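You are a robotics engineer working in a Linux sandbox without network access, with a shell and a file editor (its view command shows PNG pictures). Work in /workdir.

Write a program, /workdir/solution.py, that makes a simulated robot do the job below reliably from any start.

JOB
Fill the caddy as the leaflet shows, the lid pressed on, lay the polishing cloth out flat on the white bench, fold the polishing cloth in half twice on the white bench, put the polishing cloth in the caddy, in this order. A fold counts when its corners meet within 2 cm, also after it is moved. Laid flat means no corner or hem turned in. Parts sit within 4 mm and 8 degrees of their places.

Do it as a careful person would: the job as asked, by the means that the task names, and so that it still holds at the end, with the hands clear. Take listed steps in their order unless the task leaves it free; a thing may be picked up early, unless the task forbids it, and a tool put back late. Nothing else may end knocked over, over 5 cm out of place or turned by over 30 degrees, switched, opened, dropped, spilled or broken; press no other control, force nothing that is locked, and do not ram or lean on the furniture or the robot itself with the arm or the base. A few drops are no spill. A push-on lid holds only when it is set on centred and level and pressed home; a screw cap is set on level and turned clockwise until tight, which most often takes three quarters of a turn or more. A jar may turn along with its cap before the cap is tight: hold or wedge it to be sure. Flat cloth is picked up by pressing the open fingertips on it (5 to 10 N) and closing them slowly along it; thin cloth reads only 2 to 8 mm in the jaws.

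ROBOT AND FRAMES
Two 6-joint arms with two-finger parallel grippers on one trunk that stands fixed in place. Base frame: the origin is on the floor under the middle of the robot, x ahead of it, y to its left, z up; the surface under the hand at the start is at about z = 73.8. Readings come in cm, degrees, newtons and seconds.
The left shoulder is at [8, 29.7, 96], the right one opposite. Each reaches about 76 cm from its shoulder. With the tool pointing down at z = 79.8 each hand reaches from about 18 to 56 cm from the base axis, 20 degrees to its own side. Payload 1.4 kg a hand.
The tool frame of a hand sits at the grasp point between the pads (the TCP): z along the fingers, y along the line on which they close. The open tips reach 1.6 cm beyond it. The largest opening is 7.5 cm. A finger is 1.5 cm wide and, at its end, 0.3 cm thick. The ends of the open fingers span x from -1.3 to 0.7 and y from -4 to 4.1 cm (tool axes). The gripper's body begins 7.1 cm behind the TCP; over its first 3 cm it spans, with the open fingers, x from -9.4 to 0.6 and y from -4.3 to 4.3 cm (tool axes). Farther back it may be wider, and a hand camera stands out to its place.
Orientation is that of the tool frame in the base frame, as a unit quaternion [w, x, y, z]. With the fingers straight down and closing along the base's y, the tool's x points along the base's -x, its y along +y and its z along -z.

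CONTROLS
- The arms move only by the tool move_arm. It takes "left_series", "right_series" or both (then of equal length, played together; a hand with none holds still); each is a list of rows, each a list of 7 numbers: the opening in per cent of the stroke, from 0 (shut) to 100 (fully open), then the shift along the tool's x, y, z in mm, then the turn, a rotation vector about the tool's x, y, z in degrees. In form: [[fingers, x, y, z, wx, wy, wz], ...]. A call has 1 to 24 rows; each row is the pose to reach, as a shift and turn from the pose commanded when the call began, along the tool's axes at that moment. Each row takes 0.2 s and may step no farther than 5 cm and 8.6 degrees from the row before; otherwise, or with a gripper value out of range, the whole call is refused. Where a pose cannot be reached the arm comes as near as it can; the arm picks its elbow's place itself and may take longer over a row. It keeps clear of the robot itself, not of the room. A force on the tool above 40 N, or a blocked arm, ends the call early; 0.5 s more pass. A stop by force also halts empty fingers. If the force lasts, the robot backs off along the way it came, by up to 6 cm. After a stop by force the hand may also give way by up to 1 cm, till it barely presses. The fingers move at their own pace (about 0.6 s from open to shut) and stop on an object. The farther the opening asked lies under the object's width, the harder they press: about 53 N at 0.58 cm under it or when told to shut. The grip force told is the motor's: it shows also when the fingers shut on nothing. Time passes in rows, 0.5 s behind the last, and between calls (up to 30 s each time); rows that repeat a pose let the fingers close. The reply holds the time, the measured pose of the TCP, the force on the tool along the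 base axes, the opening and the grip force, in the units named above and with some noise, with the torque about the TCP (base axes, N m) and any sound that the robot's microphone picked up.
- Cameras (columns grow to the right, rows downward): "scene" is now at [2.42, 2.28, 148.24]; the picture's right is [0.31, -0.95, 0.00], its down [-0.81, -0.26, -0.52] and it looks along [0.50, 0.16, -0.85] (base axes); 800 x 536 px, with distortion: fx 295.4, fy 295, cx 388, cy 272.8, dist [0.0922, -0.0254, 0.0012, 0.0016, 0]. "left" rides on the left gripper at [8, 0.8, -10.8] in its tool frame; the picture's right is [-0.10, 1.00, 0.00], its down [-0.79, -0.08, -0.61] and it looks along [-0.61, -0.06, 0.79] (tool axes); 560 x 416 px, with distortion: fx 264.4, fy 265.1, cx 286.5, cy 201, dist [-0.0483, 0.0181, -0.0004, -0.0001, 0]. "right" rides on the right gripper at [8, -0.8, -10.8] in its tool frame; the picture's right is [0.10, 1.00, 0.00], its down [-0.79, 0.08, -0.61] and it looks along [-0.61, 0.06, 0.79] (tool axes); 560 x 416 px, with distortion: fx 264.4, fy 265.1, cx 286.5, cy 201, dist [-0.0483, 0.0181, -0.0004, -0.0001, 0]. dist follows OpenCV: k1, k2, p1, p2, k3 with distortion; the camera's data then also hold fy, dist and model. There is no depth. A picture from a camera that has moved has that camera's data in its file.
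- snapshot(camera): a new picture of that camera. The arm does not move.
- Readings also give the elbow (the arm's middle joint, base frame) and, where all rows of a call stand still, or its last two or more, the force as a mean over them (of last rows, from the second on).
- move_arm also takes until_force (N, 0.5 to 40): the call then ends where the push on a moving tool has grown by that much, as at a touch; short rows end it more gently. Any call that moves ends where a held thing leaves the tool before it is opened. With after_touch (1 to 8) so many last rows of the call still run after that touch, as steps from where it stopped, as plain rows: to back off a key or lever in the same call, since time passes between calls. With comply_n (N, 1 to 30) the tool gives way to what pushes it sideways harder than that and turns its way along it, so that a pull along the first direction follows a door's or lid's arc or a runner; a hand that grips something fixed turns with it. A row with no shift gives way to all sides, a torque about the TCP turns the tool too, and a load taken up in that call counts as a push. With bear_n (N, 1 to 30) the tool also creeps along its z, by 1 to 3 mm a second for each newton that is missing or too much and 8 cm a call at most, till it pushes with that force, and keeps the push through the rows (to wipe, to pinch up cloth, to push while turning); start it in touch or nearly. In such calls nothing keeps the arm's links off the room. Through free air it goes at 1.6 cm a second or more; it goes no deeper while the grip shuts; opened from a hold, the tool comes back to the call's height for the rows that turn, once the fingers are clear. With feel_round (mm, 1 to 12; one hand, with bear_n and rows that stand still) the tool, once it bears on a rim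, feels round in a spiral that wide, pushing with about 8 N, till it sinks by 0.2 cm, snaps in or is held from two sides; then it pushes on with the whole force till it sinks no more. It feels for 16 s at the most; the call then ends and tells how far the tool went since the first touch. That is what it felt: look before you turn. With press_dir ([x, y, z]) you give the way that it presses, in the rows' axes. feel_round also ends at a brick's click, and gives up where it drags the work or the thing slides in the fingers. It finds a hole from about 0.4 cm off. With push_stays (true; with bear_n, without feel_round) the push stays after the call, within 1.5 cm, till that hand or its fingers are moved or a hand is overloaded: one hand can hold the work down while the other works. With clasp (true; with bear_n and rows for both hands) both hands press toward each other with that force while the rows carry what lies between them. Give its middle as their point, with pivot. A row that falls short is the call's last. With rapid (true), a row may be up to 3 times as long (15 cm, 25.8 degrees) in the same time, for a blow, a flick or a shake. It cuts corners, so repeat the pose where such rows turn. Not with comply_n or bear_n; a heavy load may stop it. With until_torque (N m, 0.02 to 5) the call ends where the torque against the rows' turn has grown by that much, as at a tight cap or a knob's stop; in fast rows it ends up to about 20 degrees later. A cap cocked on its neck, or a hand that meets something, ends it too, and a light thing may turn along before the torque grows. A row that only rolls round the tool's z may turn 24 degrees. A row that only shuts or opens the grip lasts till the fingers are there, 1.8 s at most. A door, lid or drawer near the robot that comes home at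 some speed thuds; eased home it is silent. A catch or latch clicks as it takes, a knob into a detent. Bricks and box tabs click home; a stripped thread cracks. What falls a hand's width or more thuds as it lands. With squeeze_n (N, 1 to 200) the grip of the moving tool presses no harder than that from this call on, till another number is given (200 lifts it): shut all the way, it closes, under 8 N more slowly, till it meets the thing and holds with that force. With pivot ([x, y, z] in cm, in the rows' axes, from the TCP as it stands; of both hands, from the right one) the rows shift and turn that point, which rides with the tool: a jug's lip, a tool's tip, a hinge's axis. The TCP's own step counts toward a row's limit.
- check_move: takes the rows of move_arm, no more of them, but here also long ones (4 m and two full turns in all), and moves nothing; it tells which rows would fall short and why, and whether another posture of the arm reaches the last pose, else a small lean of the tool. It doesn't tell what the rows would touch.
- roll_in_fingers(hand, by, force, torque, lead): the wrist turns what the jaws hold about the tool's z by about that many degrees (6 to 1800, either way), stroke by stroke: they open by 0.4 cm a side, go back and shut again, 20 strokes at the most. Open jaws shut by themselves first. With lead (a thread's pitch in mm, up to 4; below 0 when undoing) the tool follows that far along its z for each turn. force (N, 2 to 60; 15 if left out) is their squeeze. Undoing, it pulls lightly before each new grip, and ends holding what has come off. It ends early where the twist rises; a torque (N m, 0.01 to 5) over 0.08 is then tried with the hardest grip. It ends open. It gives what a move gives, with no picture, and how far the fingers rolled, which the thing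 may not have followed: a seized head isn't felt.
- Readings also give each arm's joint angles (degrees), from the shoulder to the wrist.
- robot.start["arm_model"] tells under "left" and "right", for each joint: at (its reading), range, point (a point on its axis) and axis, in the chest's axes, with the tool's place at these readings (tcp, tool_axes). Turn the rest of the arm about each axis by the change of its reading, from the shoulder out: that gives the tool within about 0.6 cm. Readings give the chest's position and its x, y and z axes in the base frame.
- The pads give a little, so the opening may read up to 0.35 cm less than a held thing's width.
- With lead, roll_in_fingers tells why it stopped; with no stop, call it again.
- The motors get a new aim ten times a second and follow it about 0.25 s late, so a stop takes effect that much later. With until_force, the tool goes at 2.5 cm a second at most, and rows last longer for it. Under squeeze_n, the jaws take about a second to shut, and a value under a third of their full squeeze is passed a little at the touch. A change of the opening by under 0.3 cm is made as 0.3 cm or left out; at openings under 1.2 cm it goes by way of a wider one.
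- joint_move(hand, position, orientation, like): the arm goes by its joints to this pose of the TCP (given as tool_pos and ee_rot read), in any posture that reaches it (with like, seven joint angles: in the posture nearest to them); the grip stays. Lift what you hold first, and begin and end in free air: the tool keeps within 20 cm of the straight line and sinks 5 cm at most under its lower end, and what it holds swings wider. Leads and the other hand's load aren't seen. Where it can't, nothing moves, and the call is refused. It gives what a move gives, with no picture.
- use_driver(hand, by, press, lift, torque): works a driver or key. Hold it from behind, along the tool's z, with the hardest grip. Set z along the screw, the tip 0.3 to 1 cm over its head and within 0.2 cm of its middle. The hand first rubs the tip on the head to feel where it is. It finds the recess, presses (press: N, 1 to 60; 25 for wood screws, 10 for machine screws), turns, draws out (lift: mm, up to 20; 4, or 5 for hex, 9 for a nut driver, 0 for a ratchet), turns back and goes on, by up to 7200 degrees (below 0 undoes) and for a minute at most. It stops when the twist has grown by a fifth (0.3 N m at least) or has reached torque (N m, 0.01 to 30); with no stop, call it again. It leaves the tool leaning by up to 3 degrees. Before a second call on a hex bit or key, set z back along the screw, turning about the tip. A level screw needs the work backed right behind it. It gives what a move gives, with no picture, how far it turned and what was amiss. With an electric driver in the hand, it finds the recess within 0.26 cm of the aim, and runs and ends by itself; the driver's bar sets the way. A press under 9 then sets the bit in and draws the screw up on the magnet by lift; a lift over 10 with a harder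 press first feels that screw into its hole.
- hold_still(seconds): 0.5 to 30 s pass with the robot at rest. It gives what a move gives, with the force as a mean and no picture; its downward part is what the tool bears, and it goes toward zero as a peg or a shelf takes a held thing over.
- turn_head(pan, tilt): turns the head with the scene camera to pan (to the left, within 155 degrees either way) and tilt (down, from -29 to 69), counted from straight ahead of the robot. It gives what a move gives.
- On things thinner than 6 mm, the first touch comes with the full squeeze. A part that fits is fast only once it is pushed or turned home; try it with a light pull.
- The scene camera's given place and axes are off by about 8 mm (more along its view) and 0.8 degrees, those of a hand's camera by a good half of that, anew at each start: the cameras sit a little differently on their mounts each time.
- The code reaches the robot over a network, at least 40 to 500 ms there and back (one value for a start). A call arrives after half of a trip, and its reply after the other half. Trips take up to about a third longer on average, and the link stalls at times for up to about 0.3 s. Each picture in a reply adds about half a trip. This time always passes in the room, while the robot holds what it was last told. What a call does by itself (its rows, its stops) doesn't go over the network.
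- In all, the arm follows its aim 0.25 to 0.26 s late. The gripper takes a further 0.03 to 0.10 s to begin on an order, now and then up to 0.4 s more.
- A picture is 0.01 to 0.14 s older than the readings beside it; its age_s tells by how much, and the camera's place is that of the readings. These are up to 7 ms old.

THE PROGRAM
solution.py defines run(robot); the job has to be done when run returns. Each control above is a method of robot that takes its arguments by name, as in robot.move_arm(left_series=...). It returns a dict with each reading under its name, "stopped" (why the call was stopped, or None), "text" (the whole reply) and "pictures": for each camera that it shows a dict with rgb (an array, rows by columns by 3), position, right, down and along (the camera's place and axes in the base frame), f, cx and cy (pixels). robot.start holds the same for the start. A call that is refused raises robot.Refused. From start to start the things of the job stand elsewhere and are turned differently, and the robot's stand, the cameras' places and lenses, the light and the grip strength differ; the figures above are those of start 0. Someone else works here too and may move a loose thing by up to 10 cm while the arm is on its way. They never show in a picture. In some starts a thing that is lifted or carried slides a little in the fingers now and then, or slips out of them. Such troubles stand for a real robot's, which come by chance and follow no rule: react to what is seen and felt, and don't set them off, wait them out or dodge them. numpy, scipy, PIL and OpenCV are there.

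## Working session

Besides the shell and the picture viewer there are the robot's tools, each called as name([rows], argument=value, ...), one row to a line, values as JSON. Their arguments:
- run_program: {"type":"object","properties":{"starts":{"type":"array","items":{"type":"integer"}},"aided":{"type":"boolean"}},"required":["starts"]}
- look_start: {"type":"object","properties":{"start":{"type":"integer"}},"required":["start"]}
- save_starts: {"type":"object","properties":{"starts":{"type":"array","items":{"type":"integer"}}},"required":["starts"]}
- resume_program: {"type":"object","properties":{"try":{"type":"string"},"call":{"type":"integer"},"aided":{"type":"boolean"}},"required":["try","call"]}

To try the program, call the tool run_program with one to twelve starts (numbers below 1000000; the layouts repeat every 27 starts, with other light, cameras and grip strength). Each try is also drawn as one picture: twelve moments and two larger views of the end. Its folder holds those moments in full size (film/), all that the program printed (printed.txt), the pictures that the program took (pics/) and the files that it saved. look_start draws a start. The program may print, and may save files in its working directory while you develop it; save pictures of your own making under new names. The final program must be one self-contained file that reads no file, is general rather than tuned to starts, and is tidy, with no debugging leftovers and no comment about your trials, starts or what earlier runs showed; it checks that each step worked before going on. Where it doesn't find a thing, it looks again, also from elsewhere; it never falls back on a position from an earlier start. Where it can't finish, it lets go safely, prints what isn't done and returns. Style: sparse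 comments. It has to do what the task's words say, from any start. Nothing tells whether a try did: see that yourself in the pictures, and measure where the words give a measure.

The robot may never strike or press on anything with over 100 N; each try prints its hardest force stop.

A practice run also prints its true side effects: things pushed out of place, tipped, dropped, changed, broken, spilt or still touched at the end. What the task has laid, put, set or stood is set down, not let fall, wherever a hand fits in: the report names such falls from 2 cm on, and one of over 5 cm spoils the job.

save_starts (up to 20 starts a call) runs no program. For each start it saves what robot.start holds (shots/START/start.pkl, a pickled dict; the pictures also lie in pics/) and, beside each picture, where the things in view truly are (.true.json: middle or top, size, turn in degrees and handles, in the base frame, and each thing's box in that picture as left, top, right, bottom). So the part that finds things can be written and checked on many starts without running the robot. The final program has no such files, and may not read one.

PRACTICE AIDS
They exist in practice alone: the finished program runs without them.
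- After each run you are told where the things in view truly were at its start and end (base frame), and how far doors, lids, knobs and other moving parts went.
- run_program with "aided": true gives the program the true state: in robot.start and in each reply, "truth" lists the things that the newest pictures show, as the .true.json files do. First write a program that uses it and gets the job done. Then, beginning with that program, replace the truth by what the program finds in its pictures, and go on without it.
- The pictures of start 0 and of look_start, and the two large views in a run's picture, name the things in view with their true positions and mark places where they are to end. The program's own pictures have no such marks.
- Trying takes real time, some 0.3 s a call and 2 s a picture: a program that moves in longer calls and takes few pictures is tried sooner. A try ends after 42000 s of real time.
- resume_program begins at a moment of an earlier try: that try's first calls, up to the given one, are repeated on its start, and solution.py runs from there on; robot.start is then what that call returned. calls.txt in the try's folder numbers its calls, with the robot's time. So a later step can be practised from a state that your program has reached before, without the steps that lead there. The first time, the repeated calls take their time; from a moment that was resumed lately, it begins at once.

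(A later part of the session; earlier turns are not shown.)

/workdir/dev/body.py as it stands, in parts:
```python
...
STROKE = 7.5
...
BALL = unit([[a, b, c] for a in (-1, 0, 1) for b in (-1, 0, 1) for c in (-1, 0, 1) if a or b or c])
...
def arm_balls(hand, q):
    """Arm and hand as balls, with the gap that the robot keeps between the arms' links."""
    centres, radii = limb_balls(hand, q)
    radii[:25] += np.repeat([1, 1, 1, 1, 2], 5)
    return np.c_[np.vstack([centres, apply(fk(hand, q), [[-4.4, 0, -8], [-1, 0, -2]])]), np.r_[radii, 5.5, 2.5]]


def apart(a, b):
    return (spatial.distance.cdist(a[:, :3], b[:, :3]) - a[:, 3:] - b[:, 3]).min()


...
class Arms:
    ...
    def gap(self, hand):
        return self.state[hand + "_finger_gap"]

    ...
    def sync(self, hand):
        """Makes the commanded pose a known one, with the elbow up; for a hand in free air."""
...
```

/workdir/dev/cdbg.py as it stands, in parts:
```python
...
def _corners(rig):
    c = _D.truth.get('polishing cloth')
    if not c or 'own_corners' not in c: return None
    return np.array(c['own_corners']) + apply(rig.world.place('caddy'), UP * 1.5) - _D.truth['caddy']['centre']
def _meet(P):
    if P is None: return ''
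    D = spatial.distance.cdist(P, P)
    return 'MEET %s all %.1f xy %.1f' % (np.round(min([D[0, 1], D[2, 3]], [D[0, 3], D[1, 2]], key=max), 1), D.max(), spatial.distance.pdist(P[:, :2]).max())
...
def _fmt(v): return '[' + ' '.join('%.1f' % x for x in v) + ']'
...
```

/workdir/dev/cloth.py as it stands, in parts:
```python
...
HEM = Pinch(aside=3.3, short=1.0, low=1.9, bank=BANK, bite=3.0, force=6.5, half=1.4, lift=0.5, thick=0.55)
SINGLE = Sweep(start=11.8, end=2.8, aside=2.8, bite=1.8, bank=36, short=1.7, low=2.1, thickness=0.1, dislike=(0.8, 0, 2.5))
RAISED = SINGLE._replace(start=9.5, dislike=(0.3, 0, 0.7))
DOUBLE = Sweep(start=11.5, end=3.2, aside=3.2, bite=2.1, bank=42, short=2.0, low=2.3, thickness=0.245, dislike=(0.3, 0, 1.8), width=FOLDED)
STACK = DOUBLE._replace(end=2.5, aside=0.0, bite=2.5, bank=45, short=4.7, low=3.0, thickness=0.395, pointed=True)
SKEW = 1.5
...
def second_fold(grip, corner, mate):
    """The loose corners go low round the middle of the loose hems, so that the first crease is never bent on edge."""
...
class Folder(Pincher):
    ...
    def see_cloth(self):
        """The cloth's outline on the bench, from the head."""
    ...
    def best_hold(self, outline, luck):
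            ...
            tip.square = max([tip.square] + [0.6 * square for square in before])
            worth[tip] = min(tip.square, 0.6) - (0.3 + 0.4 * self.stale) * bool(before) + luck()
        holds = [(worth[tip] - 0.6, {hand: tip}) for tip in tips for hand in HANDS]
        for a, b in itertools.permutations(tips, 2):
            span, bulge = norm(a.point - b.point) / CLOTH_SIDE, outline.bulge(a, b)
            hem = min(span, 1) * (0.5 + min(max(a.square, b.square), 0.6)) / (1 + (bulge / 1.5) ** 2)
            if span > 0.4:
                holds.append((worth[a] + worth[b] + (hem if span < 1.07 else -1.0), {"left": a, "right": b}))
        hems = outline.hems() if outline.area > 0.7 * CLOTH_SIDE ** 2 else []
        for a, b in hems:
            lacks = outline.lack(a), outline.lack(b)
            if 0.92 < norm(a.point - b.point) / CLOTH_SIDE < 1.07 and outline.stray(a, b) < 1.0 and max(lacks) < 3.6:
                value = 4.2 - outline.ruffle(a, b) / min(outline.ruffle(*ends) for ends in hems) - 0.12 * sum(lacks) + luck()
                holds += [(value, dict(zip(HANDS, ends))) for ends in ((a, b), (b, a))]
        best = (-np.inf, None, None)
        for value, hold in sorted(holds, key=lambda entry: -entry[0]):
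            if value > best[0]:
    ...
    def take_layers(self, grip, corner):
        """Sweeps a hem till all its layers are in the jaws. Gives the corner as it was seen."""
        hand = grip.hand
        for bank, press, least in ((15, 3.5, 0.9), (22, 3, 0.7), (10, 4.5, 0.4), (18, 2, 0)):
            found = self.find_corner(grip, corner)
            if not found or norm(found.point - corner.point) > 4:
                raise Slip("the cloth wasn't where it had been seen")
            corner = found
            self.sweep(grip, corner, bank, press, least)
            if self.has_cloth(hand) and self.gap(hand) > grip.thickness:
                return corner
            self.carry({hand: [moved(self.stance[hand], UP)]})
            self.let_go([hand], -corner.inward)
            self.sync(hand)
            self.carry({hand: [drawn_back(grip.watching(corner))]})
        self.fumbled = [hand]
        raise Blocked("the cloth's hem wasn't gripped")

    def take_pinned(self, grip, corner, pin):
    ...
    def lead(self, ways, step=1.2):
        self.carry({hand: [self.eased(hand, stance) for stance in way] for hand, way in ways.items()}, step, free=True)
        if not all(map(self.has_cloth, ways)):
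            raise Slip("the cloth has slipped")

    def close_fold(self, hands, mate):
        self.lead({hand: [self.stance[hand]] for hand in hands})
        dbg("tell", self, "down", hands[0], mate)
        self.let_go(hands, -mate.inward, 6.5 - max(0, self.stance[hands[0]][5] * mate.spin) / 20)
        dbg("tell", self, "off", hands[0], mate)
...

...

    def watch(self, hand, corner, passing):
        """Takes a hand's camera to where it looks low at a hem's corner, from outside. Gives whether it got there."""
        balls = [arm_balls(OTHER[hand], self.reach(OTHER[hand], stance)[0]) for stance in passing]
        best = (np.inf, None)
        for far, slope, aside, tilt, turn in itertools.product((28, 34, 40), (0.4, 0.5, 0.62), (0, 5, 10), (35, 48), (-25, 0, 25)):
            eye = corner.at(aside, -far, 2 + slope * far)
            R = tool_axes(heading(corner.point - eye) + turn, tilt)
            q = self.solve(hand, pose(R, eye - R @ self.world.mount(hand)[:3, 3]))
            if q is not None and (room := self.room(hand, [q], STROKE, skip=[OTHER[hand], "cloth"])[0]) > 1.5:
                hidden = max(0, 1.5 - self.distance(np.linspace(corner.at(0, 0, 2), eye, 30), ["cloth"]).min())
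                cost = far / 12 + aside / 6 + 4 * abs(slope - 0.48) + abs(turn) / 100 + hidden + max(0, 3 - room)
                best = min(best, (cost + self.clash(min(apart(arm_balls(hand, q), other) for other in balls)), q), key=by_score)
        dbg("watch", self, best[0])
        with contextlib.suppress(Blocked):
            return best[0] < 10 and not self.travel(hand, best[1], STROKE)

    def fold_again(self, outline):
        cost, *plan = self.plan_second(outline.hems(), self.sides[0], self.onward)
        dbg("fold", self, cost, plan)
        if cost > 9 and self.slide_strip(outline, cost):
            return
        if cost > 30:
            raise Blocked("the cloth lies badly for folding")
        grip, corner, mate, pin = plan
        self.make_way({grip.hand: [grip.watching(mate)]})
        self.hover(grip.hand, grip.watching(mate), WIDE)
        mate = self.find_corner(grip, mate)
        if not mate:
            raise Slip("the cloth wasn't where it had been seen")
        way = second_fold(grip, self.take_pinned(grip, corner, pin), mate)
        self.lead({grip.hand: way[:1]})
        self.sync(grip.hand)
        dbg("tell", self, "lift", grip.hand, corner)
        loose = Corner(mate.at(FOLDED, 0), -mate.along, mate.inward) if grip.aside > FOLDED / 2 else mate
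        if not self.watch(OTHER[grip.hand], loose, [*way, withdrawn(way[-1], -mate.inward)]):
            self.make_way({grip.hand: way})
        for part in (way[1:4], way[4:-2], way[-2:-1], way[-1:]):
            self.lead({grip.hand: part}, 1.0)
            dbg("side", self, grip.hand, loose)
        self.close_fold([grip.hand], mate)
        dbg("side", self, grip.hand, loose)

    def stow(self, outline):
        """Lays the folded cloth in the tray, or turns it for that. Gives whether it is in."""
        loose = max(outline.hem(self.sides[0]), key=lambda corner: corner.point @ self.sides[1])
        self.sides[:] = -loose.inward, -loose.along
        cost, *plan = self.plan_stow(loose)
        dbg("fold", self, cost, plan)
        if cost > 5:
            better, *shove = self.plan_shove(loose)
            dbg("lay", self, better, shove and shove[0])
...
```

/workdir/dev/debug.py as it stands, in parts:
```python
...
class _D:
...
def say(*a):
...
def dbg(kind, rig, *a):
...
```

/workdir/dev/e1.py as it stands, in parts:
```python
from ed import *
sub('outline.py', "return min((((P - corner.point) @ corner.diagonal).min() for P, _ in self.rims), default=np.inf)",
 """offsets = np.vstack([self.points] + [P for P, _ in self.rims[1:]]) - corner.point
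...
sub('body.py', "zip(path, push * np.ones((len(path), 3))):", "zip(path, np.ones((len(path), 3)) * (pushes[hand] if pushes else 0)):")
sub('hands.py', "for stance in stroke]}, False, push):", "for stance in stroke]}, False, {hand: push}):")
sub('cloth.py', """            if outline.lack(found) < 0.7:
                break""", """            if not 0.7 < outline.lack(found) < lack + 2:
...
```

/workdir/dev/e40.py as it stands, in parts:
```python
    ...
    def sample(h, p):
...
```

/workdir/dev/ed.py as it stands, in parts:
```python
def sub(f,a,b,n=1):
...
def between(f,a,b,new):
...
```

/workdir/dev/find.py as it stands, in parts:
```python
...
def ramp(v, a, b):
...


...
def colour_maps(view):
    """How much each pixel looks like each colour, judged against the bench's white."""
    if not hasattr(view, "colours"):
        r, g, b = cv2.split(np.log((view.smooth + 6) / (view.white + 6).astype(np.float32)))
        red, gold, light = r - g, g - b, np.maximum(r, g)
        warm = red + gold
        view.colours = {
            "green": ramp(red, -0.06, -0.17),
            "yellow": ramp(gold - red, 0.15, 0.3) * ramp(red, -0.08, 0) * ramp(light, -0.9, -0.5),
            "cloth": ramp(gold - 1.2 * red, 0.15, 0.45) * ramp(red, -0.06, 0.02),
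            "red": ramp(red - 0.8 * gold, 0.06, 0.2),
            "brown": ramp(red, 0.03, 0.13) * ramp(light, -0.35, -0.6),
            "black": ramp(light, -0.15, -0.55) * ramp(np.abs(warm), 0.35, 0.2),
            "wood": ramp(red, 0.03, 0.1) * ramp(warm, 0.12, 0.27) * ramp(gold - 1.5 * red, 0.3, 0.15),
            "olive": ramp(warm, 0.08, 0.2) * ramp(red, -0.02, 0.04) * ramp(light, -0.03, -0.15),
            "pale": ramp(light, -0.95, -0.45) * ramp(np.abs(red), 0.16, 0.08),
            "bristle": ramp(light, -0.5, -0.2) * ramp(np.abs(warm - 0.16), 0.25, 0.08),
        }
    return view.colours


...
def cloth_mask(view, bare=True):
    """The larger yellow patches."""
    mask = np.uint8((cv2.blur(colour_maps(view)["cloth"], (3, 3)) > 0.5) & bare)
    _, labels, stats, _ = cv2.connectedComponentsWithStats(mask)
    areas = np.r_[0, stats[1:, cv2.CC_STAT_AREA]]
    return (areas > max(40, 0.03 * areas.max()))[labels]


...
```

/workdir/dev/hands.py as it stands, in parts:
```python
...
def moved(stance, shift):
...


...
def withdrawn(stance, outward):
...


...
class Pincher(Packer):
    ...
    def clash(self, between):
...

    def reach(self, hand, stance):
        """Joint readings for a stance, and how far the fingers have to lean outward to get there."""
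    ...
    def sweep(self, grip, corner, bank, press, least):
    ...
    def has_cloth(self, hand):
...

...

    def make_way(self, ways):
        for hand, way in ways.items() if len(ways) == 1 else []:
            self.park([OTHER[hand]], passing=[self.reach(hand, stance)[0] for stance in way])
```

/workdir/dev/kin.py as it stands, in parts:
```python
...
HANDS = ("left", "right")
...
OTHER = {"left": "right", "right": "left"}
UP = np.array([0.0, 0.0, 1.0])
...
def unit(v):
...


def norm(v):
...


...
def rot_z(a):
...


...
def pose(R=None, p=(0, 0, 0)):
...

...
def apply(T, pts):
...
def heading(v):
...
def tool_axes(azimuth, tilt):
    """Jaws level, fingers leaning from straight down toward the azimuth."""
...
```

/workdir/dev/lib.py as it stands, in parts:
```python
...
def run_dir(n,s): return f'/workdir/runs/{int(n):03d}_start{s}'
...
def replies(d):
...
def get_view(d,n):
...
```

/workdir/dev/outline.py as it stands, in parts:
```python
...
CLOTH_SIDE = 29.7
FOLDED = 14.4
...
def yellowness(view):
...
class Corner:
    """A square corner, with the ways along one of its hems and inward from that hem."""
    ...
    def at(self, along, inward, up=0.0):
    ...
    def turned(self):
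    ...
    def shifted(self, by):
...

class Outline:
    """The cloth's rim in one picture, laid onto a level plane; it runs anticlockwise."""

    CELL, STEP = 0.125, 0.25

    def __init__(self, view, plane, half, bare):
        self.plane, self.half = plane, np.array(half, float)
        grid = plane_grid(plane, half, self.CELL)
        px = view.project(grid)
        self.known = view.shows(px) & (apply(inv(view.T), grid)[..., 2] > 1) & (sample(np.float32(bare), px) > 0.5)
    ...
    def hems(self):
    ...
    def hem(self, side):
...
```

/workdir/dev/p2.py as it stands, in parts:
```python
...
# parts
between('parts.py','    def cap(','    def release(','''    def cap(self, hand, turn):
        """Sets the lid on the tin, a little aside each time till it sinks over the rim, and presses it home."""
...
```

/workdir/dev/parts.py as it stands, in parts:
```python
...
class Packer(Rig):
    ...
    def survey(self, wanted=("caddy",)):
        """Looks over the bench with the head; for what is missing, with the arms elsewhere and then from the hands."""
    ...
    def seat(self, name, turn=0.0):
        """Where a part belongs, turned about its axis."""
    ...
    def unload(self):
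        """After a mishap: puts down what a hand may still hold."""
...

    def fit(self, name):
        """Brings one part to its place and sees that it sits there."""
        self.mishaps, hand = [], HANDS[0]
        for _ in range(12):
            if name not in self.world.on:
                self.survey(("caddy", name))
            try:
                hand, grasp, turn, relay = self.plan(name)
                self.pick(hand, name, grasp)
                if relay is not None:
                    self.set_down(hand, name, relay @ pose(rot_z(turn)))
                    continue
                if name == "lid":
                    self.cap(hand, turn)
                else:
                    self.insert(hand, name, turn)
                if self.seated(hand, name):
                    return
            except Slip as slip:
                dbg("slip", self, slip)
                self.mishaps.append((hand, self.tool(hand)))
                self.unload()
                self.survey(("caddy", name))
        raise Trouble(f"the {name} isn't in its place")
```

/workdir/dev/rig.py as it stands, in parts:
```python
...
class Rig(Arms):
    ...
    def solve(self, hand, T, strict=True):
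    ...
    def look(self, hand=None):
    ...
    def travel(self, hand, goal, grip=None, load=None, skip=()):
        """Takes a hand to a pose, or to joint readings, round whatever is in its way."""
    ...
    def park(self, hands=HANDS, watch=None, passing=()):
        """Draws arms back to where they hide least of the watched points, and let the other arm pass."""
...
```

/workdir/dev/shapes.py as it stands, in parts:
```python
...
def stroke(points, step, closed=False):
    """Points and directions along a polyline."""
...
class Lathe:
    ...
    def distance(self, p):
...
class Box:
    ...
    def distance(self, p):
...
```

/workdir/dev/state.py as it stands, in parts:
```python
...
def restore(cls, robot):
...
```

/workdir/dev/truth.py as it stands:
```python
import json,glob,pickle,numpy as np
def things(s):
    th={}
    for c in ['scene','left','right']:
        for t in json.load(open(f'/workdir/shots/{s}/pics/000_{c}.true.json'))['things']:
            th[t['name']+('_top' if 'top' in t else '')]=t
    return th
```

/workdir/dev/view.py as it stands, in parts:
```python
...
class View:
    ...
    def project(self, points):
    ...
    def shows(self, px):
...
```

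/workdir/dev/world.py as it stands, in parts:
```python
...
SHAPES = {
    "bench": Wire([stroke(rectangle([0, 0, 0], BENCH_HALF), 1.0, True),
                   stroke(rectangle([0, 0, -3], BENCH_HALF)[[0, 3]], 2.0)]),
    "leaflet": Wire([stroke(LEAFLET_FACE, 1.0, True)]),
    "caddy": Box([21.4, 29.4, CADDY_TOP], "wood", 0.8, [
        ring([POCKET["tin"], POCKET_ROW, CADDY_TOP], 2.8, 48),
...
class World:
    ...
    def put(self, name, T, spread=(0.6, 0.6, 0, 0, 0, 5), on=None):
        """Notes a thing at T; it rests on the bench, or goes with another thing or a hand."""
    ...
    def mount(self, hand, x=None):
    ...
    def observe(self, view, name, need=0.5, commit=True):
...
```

```bash
cd /workdir/dev; ./lg 129 211 395 440 "follow\|route\|obs \|touch" 110; ./lg 129 198 470 486 "follow\|route\|obs \|touch" 170;  python - <<'E'
from lib import *
d=run_dir(129,214);v=get_view(d,369)
r, g, b = cv2.split(np.log((v.smooth + 6) / (v.white + 6).astype(np.float32)));y=yellowness(v)
for n,(x,yy) in dict(pale=(330,165),pale2=(300,175),near=(330,130),stand=(170,168),wood=(60,135),wood2=(20,110),bench=(250,120),sh=(250,185)).items(): print(n,np.round([(r-g)[yy,x],(g-b)[yy,x],y[yy,x]],2))
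rep=replies(run_dir(129,198))
for k in range(473,481): print(k,rep[k][0],rep[k][2].get('left_finger_gap'),rep[k][2].get('left_finger_force'),str(rep[k][2].get('stopped'))[:60])
E
grep -n '"lid"' shapes.py; sed -n 88,170p find.py
```

```text
396 775s corner [ 0.7 -0.1] seen-true [-0.4 -0.2 -0.4]
403 791s T r under 6.99 tip [4.1 4.3 3.1] b 45 l 0 0[-2.4 3.3 0.9] 1[-3.1 4.5 0.4] 2[-2.0 3.8 0.3] 3[-1.7 3.6 
403 791s sweep right 15 6.99 0.80
408 801s corner [-0.8 1.3] seen-true [ 0.4 -0.1 -0.3]
414 815s T r under 6.99 tip [4.4 4.3 3.1] b 45 l 0 0[-1.9 2.0 1.4] 1[-2.9 3.8 0.9] 2[-2.0 3.5 0.3] 3[-1.7 3.3 
417 822s sweep right 22 1.22 0.90
420 825s T r lift 1.22 tip [2.9 3.0 3.0] b 45 l 0 0[-1.4 2.0 2.4] 1[-2.7 2.2 2.1] 2[-1.6 2.0 2.1] 3[-1.6 2.3 1
424 837s T r lift 1.22 tip [6.8 6.6 29.0] b 16 l 0 0[3.0 4.6 29.9] 1[4.4 0.5 3.4] 2[0.7 6.0 0.1] 3[2.1 8.1 6.4
431 859s T r down 1.18 tip [3.6 3.6 3.6] b 37 l 1 0[1.7 1.8 1.6] 
434 864s T r off 3.97 tip [2.1 1.7 9.6] b 0 l 0 0[1.6 0.5 0.7] MEET [17.8 20. ] all 32.0 xy 32.0
436 869s END MEET [17.8 20. ] all 32.0 xy 32.0
474 1070s T l under 7.03 tip [10.8 4.8 2.6] b -42 l 0 0[13.8 1.6 3.2] 1[13.7 1.6 2.0] 
477 1078s sweep left 15 1.25 2.20
480 1081s T l lift 1.25 tip [10.8 1.8 2.6] b -42 l 0 0[13.6 1.2 4.8] 1[13.2 0.8 3.7] 
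485 1100s T l down 0.33 tip [10.0 2.1 2.1] b 16 l 0 0[12.8 1.6 4.3] 1[12.5 2.0 3.8] 2[14.8 0.0 0.1] 3[13.8 0.2 2.2] 
pale [0.08 0.3  0.25]
pale2 [0.09 0.27 0.22]
near [0.07 0.31 0.26]
stand [0.13 0.25 0.21]
wood [0.23 0.31 0.23]
wood2 [0.19 0.29 0.23]
bench [-0.  0.  0.]
sh [0.09 0.28 0.23]
473 move_arm 7.03 0.0 None
474 snapshot None None None
475 move_arm 1.95 0.0 None
476 move_arm 1.25 9.6 None
477 move_arm 1.25 10.1 None
478 move_arm 1.25 9.4 None
479 move_arm 1.25 9.4 None
480 snapshot None None None

def vacant(view, spots, taken):
    """Which spots are neither in one of the things nor behind the leaflet."""
    free = np.ones(spots.shape[:-1], bool)
    for name, T in taken:
        if name == "leaflet":
            free &= sample(np.float32(view.hull(apply(inv(view.T) @ T, LEAFLET_FACE), -3)), view.project(spots)) < 0.5
        else:
            free &= SHAPES[name].distance(apply(inv(T), spots + UP)) > 0
    return free


def likely_places(view, name, bench, taken, fallen):
    """Poses at which the picture has a thing's colours, with other colours round them."""
    shape, maps = SHAPES[name], colour_maps(view)
    cell = 1.5 if name == "caddy" else 0.8 if fallen or isinstance(shape, Box) else 0.5
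    grid = plane_grid(bench @ pose(p=[-7, 0, 0]), BENCH_HALF - [7, 0], cell)
    main = max(shape.skin(), key=lambda band: band[0] not in ("pale", "bristle"))[0]
    px = view.project(grid + UP * min(shape.height / 4, 1.0))
    apart = cv2.distanceTransform(np.uint8(cv2.blur(maps[main] * view.clear, (3, 3)) < 0.5), cv2.DIST_L2, 3)
    near = sample(apart, px) < max(shape.radius, shape.height / 2) * view.focal[0] / norm(grid - view.T[:3, 3])
    spots = grid[near & (np.abs(px - view.centre) < 1.1 * view.centre).all(-1) & vacant(view, grid, taken)]
    found, count = [], 2 if name == "caddy" else 4
    for rest in resting(name, fallen) if len(spots) else []:
        shares, sights = [], []
        for colour, P, N in shape.skin():
            P = spots[:, None] + apply(rest, P)
            px = view.project(P)
            facing = ramp((unit(view.T[:3, 3] - P) * (N @ rest[:3, :3].T)).sum(-1), 0.1, 0.5)
            weight = facing * view.shows(px)
            shares.append(((sample(maps[colour], px) * weight).sum(1) + 0.3) / (weight.sum(1) + 0.5))
            sights.append([weight.sum(1), facing.sum(1)])
        seen, whole = np.sum(sights, 0)
        px = view.project(spots[:, None] + apply(rest, shape.corners))
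        ways = ring([0, 0, 0], 1, 12)[0][:, :2]
        outer = np.take_along_axis(px, np.argmax(px @ ways.T, 1)[..., None], 1)
        margin = (0.7 + 0.08 * shape.radius) * view.focal[0] / norm(spots - view.T[:3, 3])
        outer = outer + ways * margin[:, None, None]
        outer = np.concatenate([outer, (outer + np.roll(outer, 1, 1)) / 2], 1)
        spill = (sample(maps[main], outer) * view.shows(outer)).mean(1)
        score = np.prod(shares, 0) ** (1 / len(shares)) * (1 - spill) * ramp(seen / (whole + 1e-6), 0.2, 0.7)
        found += [(score[k], shifted(rest, spots[k]), spots[k]) for k in np.argsort(-score)[:400] if score[k] > 0.3]
    best = []
    for entry in sorted(found, key=lambda e: -e[0]):
        if len(best) < count and all(norm(entry[2] - other[2]) > max(shape.radius, 2.0) for other in best):
            best.append(entry)
    return [entry[:2] for entry in best]


def find_thing(view, name, bench, taken=(), fallen=False):
    """The best pose of a thing on the bench by colours and edges, away from taken spots, and its score."""
    shape, back = SHAPES[name], inv(view.T)
    spread = np.array([1.2, 1.2, 4.0] if name == "caddy" else [0.5, 0.5, 14.0])
    best = (0.0, None)
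    for colour, T in likely_places(view, name, bench, taken, fallen):
        middle = apply(T, UP * shape.height / 2)
        for turn in {"caddy": (0, 180), "cork": (0, 45, 90, 135), "stand": (0, 30, 60)}.get(name, (0,)):
            def place(y):
                dx, dy, spin = y[:3] * spread
                moved = middle + [dx, dy, 0] + unit(middle - view.T[:3, 3]) * 0.7 * y[3]
                return pose(rot_z(turn + spin), moved) @ shifted(T, -middle)

            fit = locate(view, shape, lambda y: back @ place(y), 4)
            if fit is not None and fit.support[0] * colour ** 0.5 > best[0]:
                best = (fit.support[0] * colour ** 0.5, place(fit.x * [1, 1, 1, 0]))
    return best


def find_leaflet(view, bench):
    P, D = SHAPES["leaflet"].edges(None)
    spots = plane_grid(bench @ pose(p=[12, 0, 0]), (11, 28), 0.8).reshape(-1, 3)
    maps, best = edge_maps(view), (0.0, None)
    for turn in range(-24, 25, 3):
        R = bench[:3, :3] @ rot_z(turn)
        px = view.project(spots[:, None] + P @ R.T)
        along = view.project(spots[:, None] + (P + 0.1 * D) @ R.T) - px
        kind = np.round(np.arctan2(along[..., 0], -along[..., 1]) / (np.pi / 8)).astype(int) % 8
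        c = np.clip(np.round(px).astype(int), 0, [view.width - 1, view.height - 1])
        score = maps[kind, c[..., 1], c[..., 0]].mean(1)
        if score.max() > best[0]:
            best = (score.max(), pose(R, spots[np.argmax(score)]))
    return best
```

```bash
cd /workdir/dev; for f in cloth hands parts outline find; do cp $f.py bak/${f}_131.py; done; grep -n "lid" shapes.py world.py | head; grep -n "def put" -A14 world.py; python - <<'E'
from ed import *
sub('find.py','''            "red": ramp(red - 0.8''','''            "sheen": ramp(gold - 2.5 * red, -0.03, 0.03) * ramp(gold, 0.17, 0.27) * ramp(red, 0.02, 0.06),
            "red": ramp(red - 0.8''')
sub('find.py','''    mask = np.uint8((cv2.blur(colour_maps(view)["cloth"], (3, 3)) > 0.5) & bare)
''','''    maps = colour_maps(view)
    mask = np.uint8((cv2.blur(maps["cloth"] + maps["sheen"] * bool(view.hand), (3, 3)) > 0.5) & bare)
''')
sub('find.py','"""The larger yellow patches."""','"""The larger yellow patches; seen low from a hand, they are pale."""')
sub('outline.py','''class Outline:
''','''def line_strength(image, plain):
    """How clearly fine edges run down an image, against the grain of its plain part."""
    fine = ndimage.gaussian_filter(image, 1.2, order=(0, 1)) - ndimage.gaussian_filter(image, (1.2, 4), order=(0, 1))
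    strokes = [ndimage.rotate(np.pad(np.ones((31, 1)), ((0, 0), (15, 15))), angle, reshape=False, order=1) for angle in range(-24, 25, 8)]
    strength = np.max([np.abs(cv2.filter2D(fine, -1, stroke / stroke.sum())) for stroke in strokes], 0)
    return strength / max(np.median(strength[plain]), 0.0025)


def stagger(view, corner):
    """How far apart the layers' edges lie at a corner, in a view along its hem."""
    run, off = np.meshgrid(np.arange(-2, 5, 0.05), np.arange(-2, 6.5, 0.05), indexing="ij")
    px = view.project(corner.at(run[..., None], off[..., None], 0.5))
    rich, plain = sample(yellowness(view), px), (run > 2.5) & (off > 3)
    cloth = ndimage.binary_opening(rich > 0.6 * np.median(rich[plain]), iterations=2)
    lines = line_strength(np.log(sample(np.float32(view.rgb).sum(2), px) + 20), plain) > 4
    lines |= line_strength(np.float32(cloth) / 6, plain) > 4
    window = (run < 3) & ndimage.binary_erosion(view.shows(px), iterations=12, border_value=1)
    edges = off[lines & window & ndimage.binary_dilation(cloth, iterations=2)]
    dbg("stagger", None, view, px, lines & window & ndimage.binary_dilation(cloth, iterations=2))
    return np.ptp(edges) - 0.35 if len(edges) else np.nan


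class Outline:
''')
between('cloth.py','    def watch(self, hand, corner, passing):','    def fold_again(self, outline):','''    def corners_apart(self, loose):
        """How far the folded cloth's four corners lie apart, by a look along each of their hems."""
        widths = []
        for corner in (loose, loose.turned()):
            eyes = [(cost + height / 6, corner.at(run, -0.5, height))
                    for (run, cost), height in itertools.product(((-11, 0), (-6, 0.7), (8, 3), (16, 3.5)), (17, 21))]
            hand = self.vantage(HANDS, eyes, corner.at(1, 1))
            widths.append(stagger(self.look(hand), corner) if hand else np.nan)
            dbg("apart", self, corner, widths[-1])
        return 0.95 * norm(np.nan_to_num(widths, nan=1.0))

    def lay_over(self, grip, corner, mate):
        """Swings the held hem onto its mate. The other hand looks on from outside, to set the loose corners on each other."""
        hand, other, way = grip.hand, OTHER[grip.hand], second_fold(grip, corner, mate)
        loose = Corner(mate.at(FOLDED, 0), -mate.along, mate.inward) if grip.aside > FOLDED / 2 else mate
        beyond = moved(way[-1], UP - 2 * loose.along) * [1, 1, 1, 1, 1, 0.35]
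        self.lead({hand: way[:1]})
        self.sync(hand)
        dbg("tell", self, "lift", hand, corner)
        eyes = [(far / 12 + aside / 6 + 5 * slope - 4, loose.at(aside, -far, 2 + slope * far))
                for far, slope, aside in itertools.product((28, 34, 40), (0.4, 0.5, 0.62), (0, 5, 10))]
        if not self.vantage([other], eyes, loose.at(0, 0, 2), [self.reach(hand, stance)[0] for stance in way + [withdrawn(way[-1], -mate.inward)]]):
            self.make_way({hand: way})
            return self.lead({hand: way[1:]}, 1.0)
        self.lead({hand: way[1:4]}, 1.0)
        dbg("side", self, hand, loose)
        self.lead({hand: way[4:-1] + [beyond]}, 1.0)
        dbg("side", self, hand, loose)
        self.lead({hand: way[-1:]}, 1.0)
        dbg("side", self, hand, loose)

''')
between('cloth.py','        way = second_fold(grip, self.take_pinned(grip, corner, pin), mate)','    def stow(self, outline):','''        self.lay_over(grip, self.take_pinned(grip, corner, pin), mate)
        self.close_fold([grip.hand], mate)

''')
sub('hands.py','''    def make_way(self, ways):''','''    def vantage(self, hands, eyes, point, passing=()):
        """Takes a hand's camera to the best of these (cost, place), to look at a point. Gives that hand, if any."""
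        best = (10, None, None)
        for hand, (cost, eye), turn, dip in itertools.product(hands, eyes, (0, 25, -25, 50, -50), (13, 21)):
            ray = unit(point - eye)
            ahead, aside, up = rot_z(-heading(ray) - turn) @ ray
            R = tool_axes(heading(ray) + turn, np.degrees(np.arctan2(ahead, -up)) - dip)
            q = self.solve(hand, pose(R, eye - R @ self.world.mount(hand)[:3, 3])) if abs(aside) < 0.45 and cost < best[0] else None
            room = 0 if q is None else self.room(hand, [q], STROKE, skip=[OTHER[hand], "cloth"])[0]
            if room > 1.5:
                cost += max(0, 1.5 - self.distance(np.linspace(point + UP, eye, 30), ["cloth"]).min()) + max(0, 3 - room)
                cost += abs(turn) / 100 + (q[5] / 120) ** 2 + np.abs(q - self.q[hand]).max() / 200
                cost += max([self.clash(apart(arm_balls(hand, q), arm_balls(OTHER[hand], other))) for other in passing], default=0)
                best = min(best, (cost, hand, q), key=by_score)
        _, hand, q = best
        dbg("watch", self, best[0])
        if hand:
            self.park([] if passing else [OTHER[hand]], passing=[q])
            with contextlib.suppress(Blocked):
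                return None if self.travel(hand, q, STROKE) else hand

    def make_way(self, ways):''')
sub('cloth.py','norm(found.point - corner.point) > 4:','norm(found.point - corner.point) > 6.5:')
sub('cloth.py','if self.has_cloth(hand) and self.gap(hand) > grip.thickness:','if self.has_cloth(hand) and grip.thickness < self.gap(hand) < grip.thickness + 0.4:')
sub('cloth.py','self.sweep(grip, corner, bank, press, least)','self.sweep(grip, corner, bank, press / (2 if grip.pointed else 1), least)')
sub('cloth.py','thickness=0.395, pointed=True)','thickness=0.395, dislike=(3, 0, 1.8), pointed=True)')
sub('cloth.py','bank=36, short=1.7','bank=36, short=1.35')
sub('cloth.py','if outline.area > 0.7 * CLOTH_SIDE ** 2 else []','if outline.area > 0.7 * CLOTH_SIDE ** 2 and self.stale % 3 < 2 else []')
sub('parts.py','''    def fit(self, name):''','''    def find_lid_on_tin(self):
        """A lid that has slipped from the fingers may lie loose on the tin."""
        self.park()
        view, T = self.look(), shifted(self.seat("lid"), UP * 0.5)
        top = view.project(apply(T, BALL * [1.5, 1.5, 0] + UP * SHAPES["lid"].height))
        if sample(colour_maps(view)["green"], top).mean() > 0.5:
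            self.world.put("lid", T, [0.4, 0.4, 0.2, 3, 3, 0], "caddy")
            self.observe(view, "lid")

    def fit(self, name):''')
sub('parts.py','''                self.unload()
                self.survey(("caddy", name))''','''                self.unload()
                if name == "lid" and name not in self.world.on:
                    self.find_lid_on_tin()
                self.survey(("caddy", name))''')
E
cat >> cdbg.py <<'E'
def dbg_stagger(_, v, px, m):
    im = sample(v.rgb, px); b = im.copy(); b[m] = (255, 0, 0); cv2.imwrite('e%03d.jpg' % _D.calls, np.hstack([im, b])[::-1, :, ::-1])
def dbg_apart(rig, c, w):
    P = _corners(rig); A = np.array([c.along, c.inward, UP])
    say('V', _D.view.hand, 'eye', _fmt(A @ (_D.view.T[:3, 3] - c.point)), 'w %.1f' % w, *(['true %.1f' % np.ptp(P @ c.inward), _meet(P)] if P is not None else []), 'C', _fmt([*c.point, heading(c.along), c.spin]))
E
cat > c24.py <<'E'

def run(robot):
    rig = restore(Folder, robot); sides = rig.sides
    if len(sides) == 1: rig.fold_again(rig.see_cloth())
    outline = rig.see_cloth()
    loose = max(outline.hem(sides[0]), key=lambda corner: corner.point @ sides[1])
    rig.corners_apart(loose)
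    dbg("end", rig)
MAXN = 7; DOWN = 1; LIMIT = 1500
E
python build.py state c24
```

```text
world.py:11:PARTS = ("tin", "lid", "brush", "flask", "cork")
world.py:24:    "lid": Lathe([(2.94, 0), (2.94, 0.95), (2.84, 1.08)], [0, 2], "green - green"),
61:    def put(self, name, T, spread=(0.6, 0.6, 0, 0, 0, 5), on=None):
62-        """Notes a thing at T; it rests on the bench, or goes with another thing or a hand."""
63-        self.on[name] = on
64-        self.rest[name] = inv(self.carrier(on, self.x)) @ T
65-        self.reset(name, np.zeros(6), spread)
66-
67-    def forget(self, name):
68-        self.rest.pop(name, None)
69-        self.on.pop(name, None)
70-
71-    def riders(self, carrier):
72-        return [name for name, on in self.on.items() if on == carrier]
73-
74-    @property
75-    def level(self):
3253 lines
```

resume_program(try="129_start202", call=357, aided=true)

```text
start 202: the program ran to its end; ended at 860 s after 48 calls; force stops 0; side effects: none; picture: runs/132_start202/film.png
truly, at the start (base frame, cm): caddy middle [46.6, -20.2, 75.8], turned -76.0 degrees; beeswax tin middle [49.7, 26.5, 76.5], turned -121.0 degrees; round wax brush middle [31.2, -4.3, 79.8], turned 30.0 degrees; small oil flask middle [47.0, 7.0, 78.5], turned -4.0 degrees; cork block middle [35.0, 3.6, 76.7], turned 107.0 degrees; tin lid middle [38.8, 22.8, 74.9], turned -49.0 degrees; polishing cloth middle [34.1, 40.9, 76.3], its own corners [[38.1, 38.1, 74.4], [41.9, 45.0, 76.4], [31.1, 41.5, 79.6], [23.0, 36.2, 74.4]], 21% lying open; white bench top [56.2, 13.3, 74.3], turned -80.0 degrees; caddy top [42.7, -21.1, 74.9], turned -76.0 degrees; brush stand middle [51.7, -0.7, 75.5], turned -80.0 degrees
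truly, at the end (base frame, cm): caddy middle [46.6, -20.2, 75.8], turned -76.0 degrees; beeswax tin middle [55.2, -10.6, 77.1], turned -156.0 degrees; round wax brush middle [56.5, -15.6, 80.4], turned -6.0 degrees; small oil flask middle [57.8, -20.1, 79.1], turned 30.0 degrees; cork block middle [59.0, -25.3, 77.3], turned 105.0 degrees; tin lid middle [55.2, -10.6, 79.0], turned -84.0 degrees; polishing cloth middle [43.1, 9.3, 74.8], its own corners [[51.5, 2.6, 74.4], [49.9, 1.6, 74.6], [47.4, 2.2, 74.5], [49.2, 3.5, 74.4]], 29% lying open; white bench top [56.2, 13.3, 74.3], turned -80.0 degrees; caddy top [42.7, -21.1, 74.9], turned -76.0 degrees; brush stand middle [51.9, -1.4, 75.5], turned -87.0 degrees; leaflet middle [76.3, 0.1, 87.6], turned -68.0 degrees
F49 G28 MEET [1.9 2.2] all 4.1 xy 4.1 real 179s
```

```bash
cd /workdir/dev; ./lg 132 202 20 999 "follow\|route\|obs \|STAGE\|touch" 200; python sh.py 3 1.2 132:202:w0,e0
```

```text
20 794s T l under 7.00 tip [10.8 4.7 2.5] b -42 l 0 0[16.0 1.5 1.1] 1[15.4 1.4 1.3] 
23 800s sweep left 15 0.30 1.10
26 804s T l lift 0.30 tip [10.6 2.4 2.5] b -42 l 0 0[15.5 1.8 3.4] 1[15.0 1.9 3.9] 
26 804s watch 2.72
29 814s W eye [-0.0 -40.2 18.1] tip [12.8 15.1 4.1] 0[12.4 11.3 5.2] 1[12.9 12.0 5.4] 2[1.0 0.3 0.2] 3[0.8 1.6 1.8]
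31 820s W eye [-0.0 -40.2 18.1] tip [1.7 2.4 3.5] 0[-3.0 2.0 5.2] 1[-2.3 1.6 5.3] 2[0.9 -0.1 0.1] 3[0.5 1.3 1.7]
33 823s W eye [-0.0 -40.2 18.1] tip [3.9 2.2 2.5] 0[-0.9 1.4 3.8] 1[-0.3 1.3 4.0] 2[0.9 -0.1 0.2] 3[1.0 1.5 1.6]
35 825s T l down 0.30 tip [10.1 2.4 2.0] b 32 l 0 0[14.9 2.0 3.2] 1[14.3 1.5 3.3] 2[13.4 -0.0 0.7] 3[12.8 2.0 0.8] 
38 831s T l off 4.95 tip [10.2 0.7 9.3] b 0 l 0 1[16.1 -0.4 0.3] 2[13.5 -0.1 0.2] 3[15.1 1.4 0.1] MEET [1.9 2.2] all 4.1 xy 4.1
41 840s CLOTH 2 area 0.28 flaw 2.49 [3.2 0.1 1.3 2.5] 3.10 0.20 open 0.29 [0.1 0.3 0.2 0.1] MEET [1.9 2.2] all 4.1 xy 4.1
41 840s watch 5.46
43 846s V right eye [-10.2 -0.2 17.2] w 2.5 true 4.1 MEET [1.9 2.2] all 4.1 xy 4.1 C [51.8 2.6 74.3 92.9 1.0]
43 846s watch 7.34
47 859s V left eye [15.9 -0.1 17.1] w 0.9 true 1.9 MEET [1.9 2.2] all 4.1 xy 4.1 C [51.8 2.6 74.3 -177.1 -1.0]
48 859s END MEET [1.9 2.2] all 4.1 xy 4.1
```

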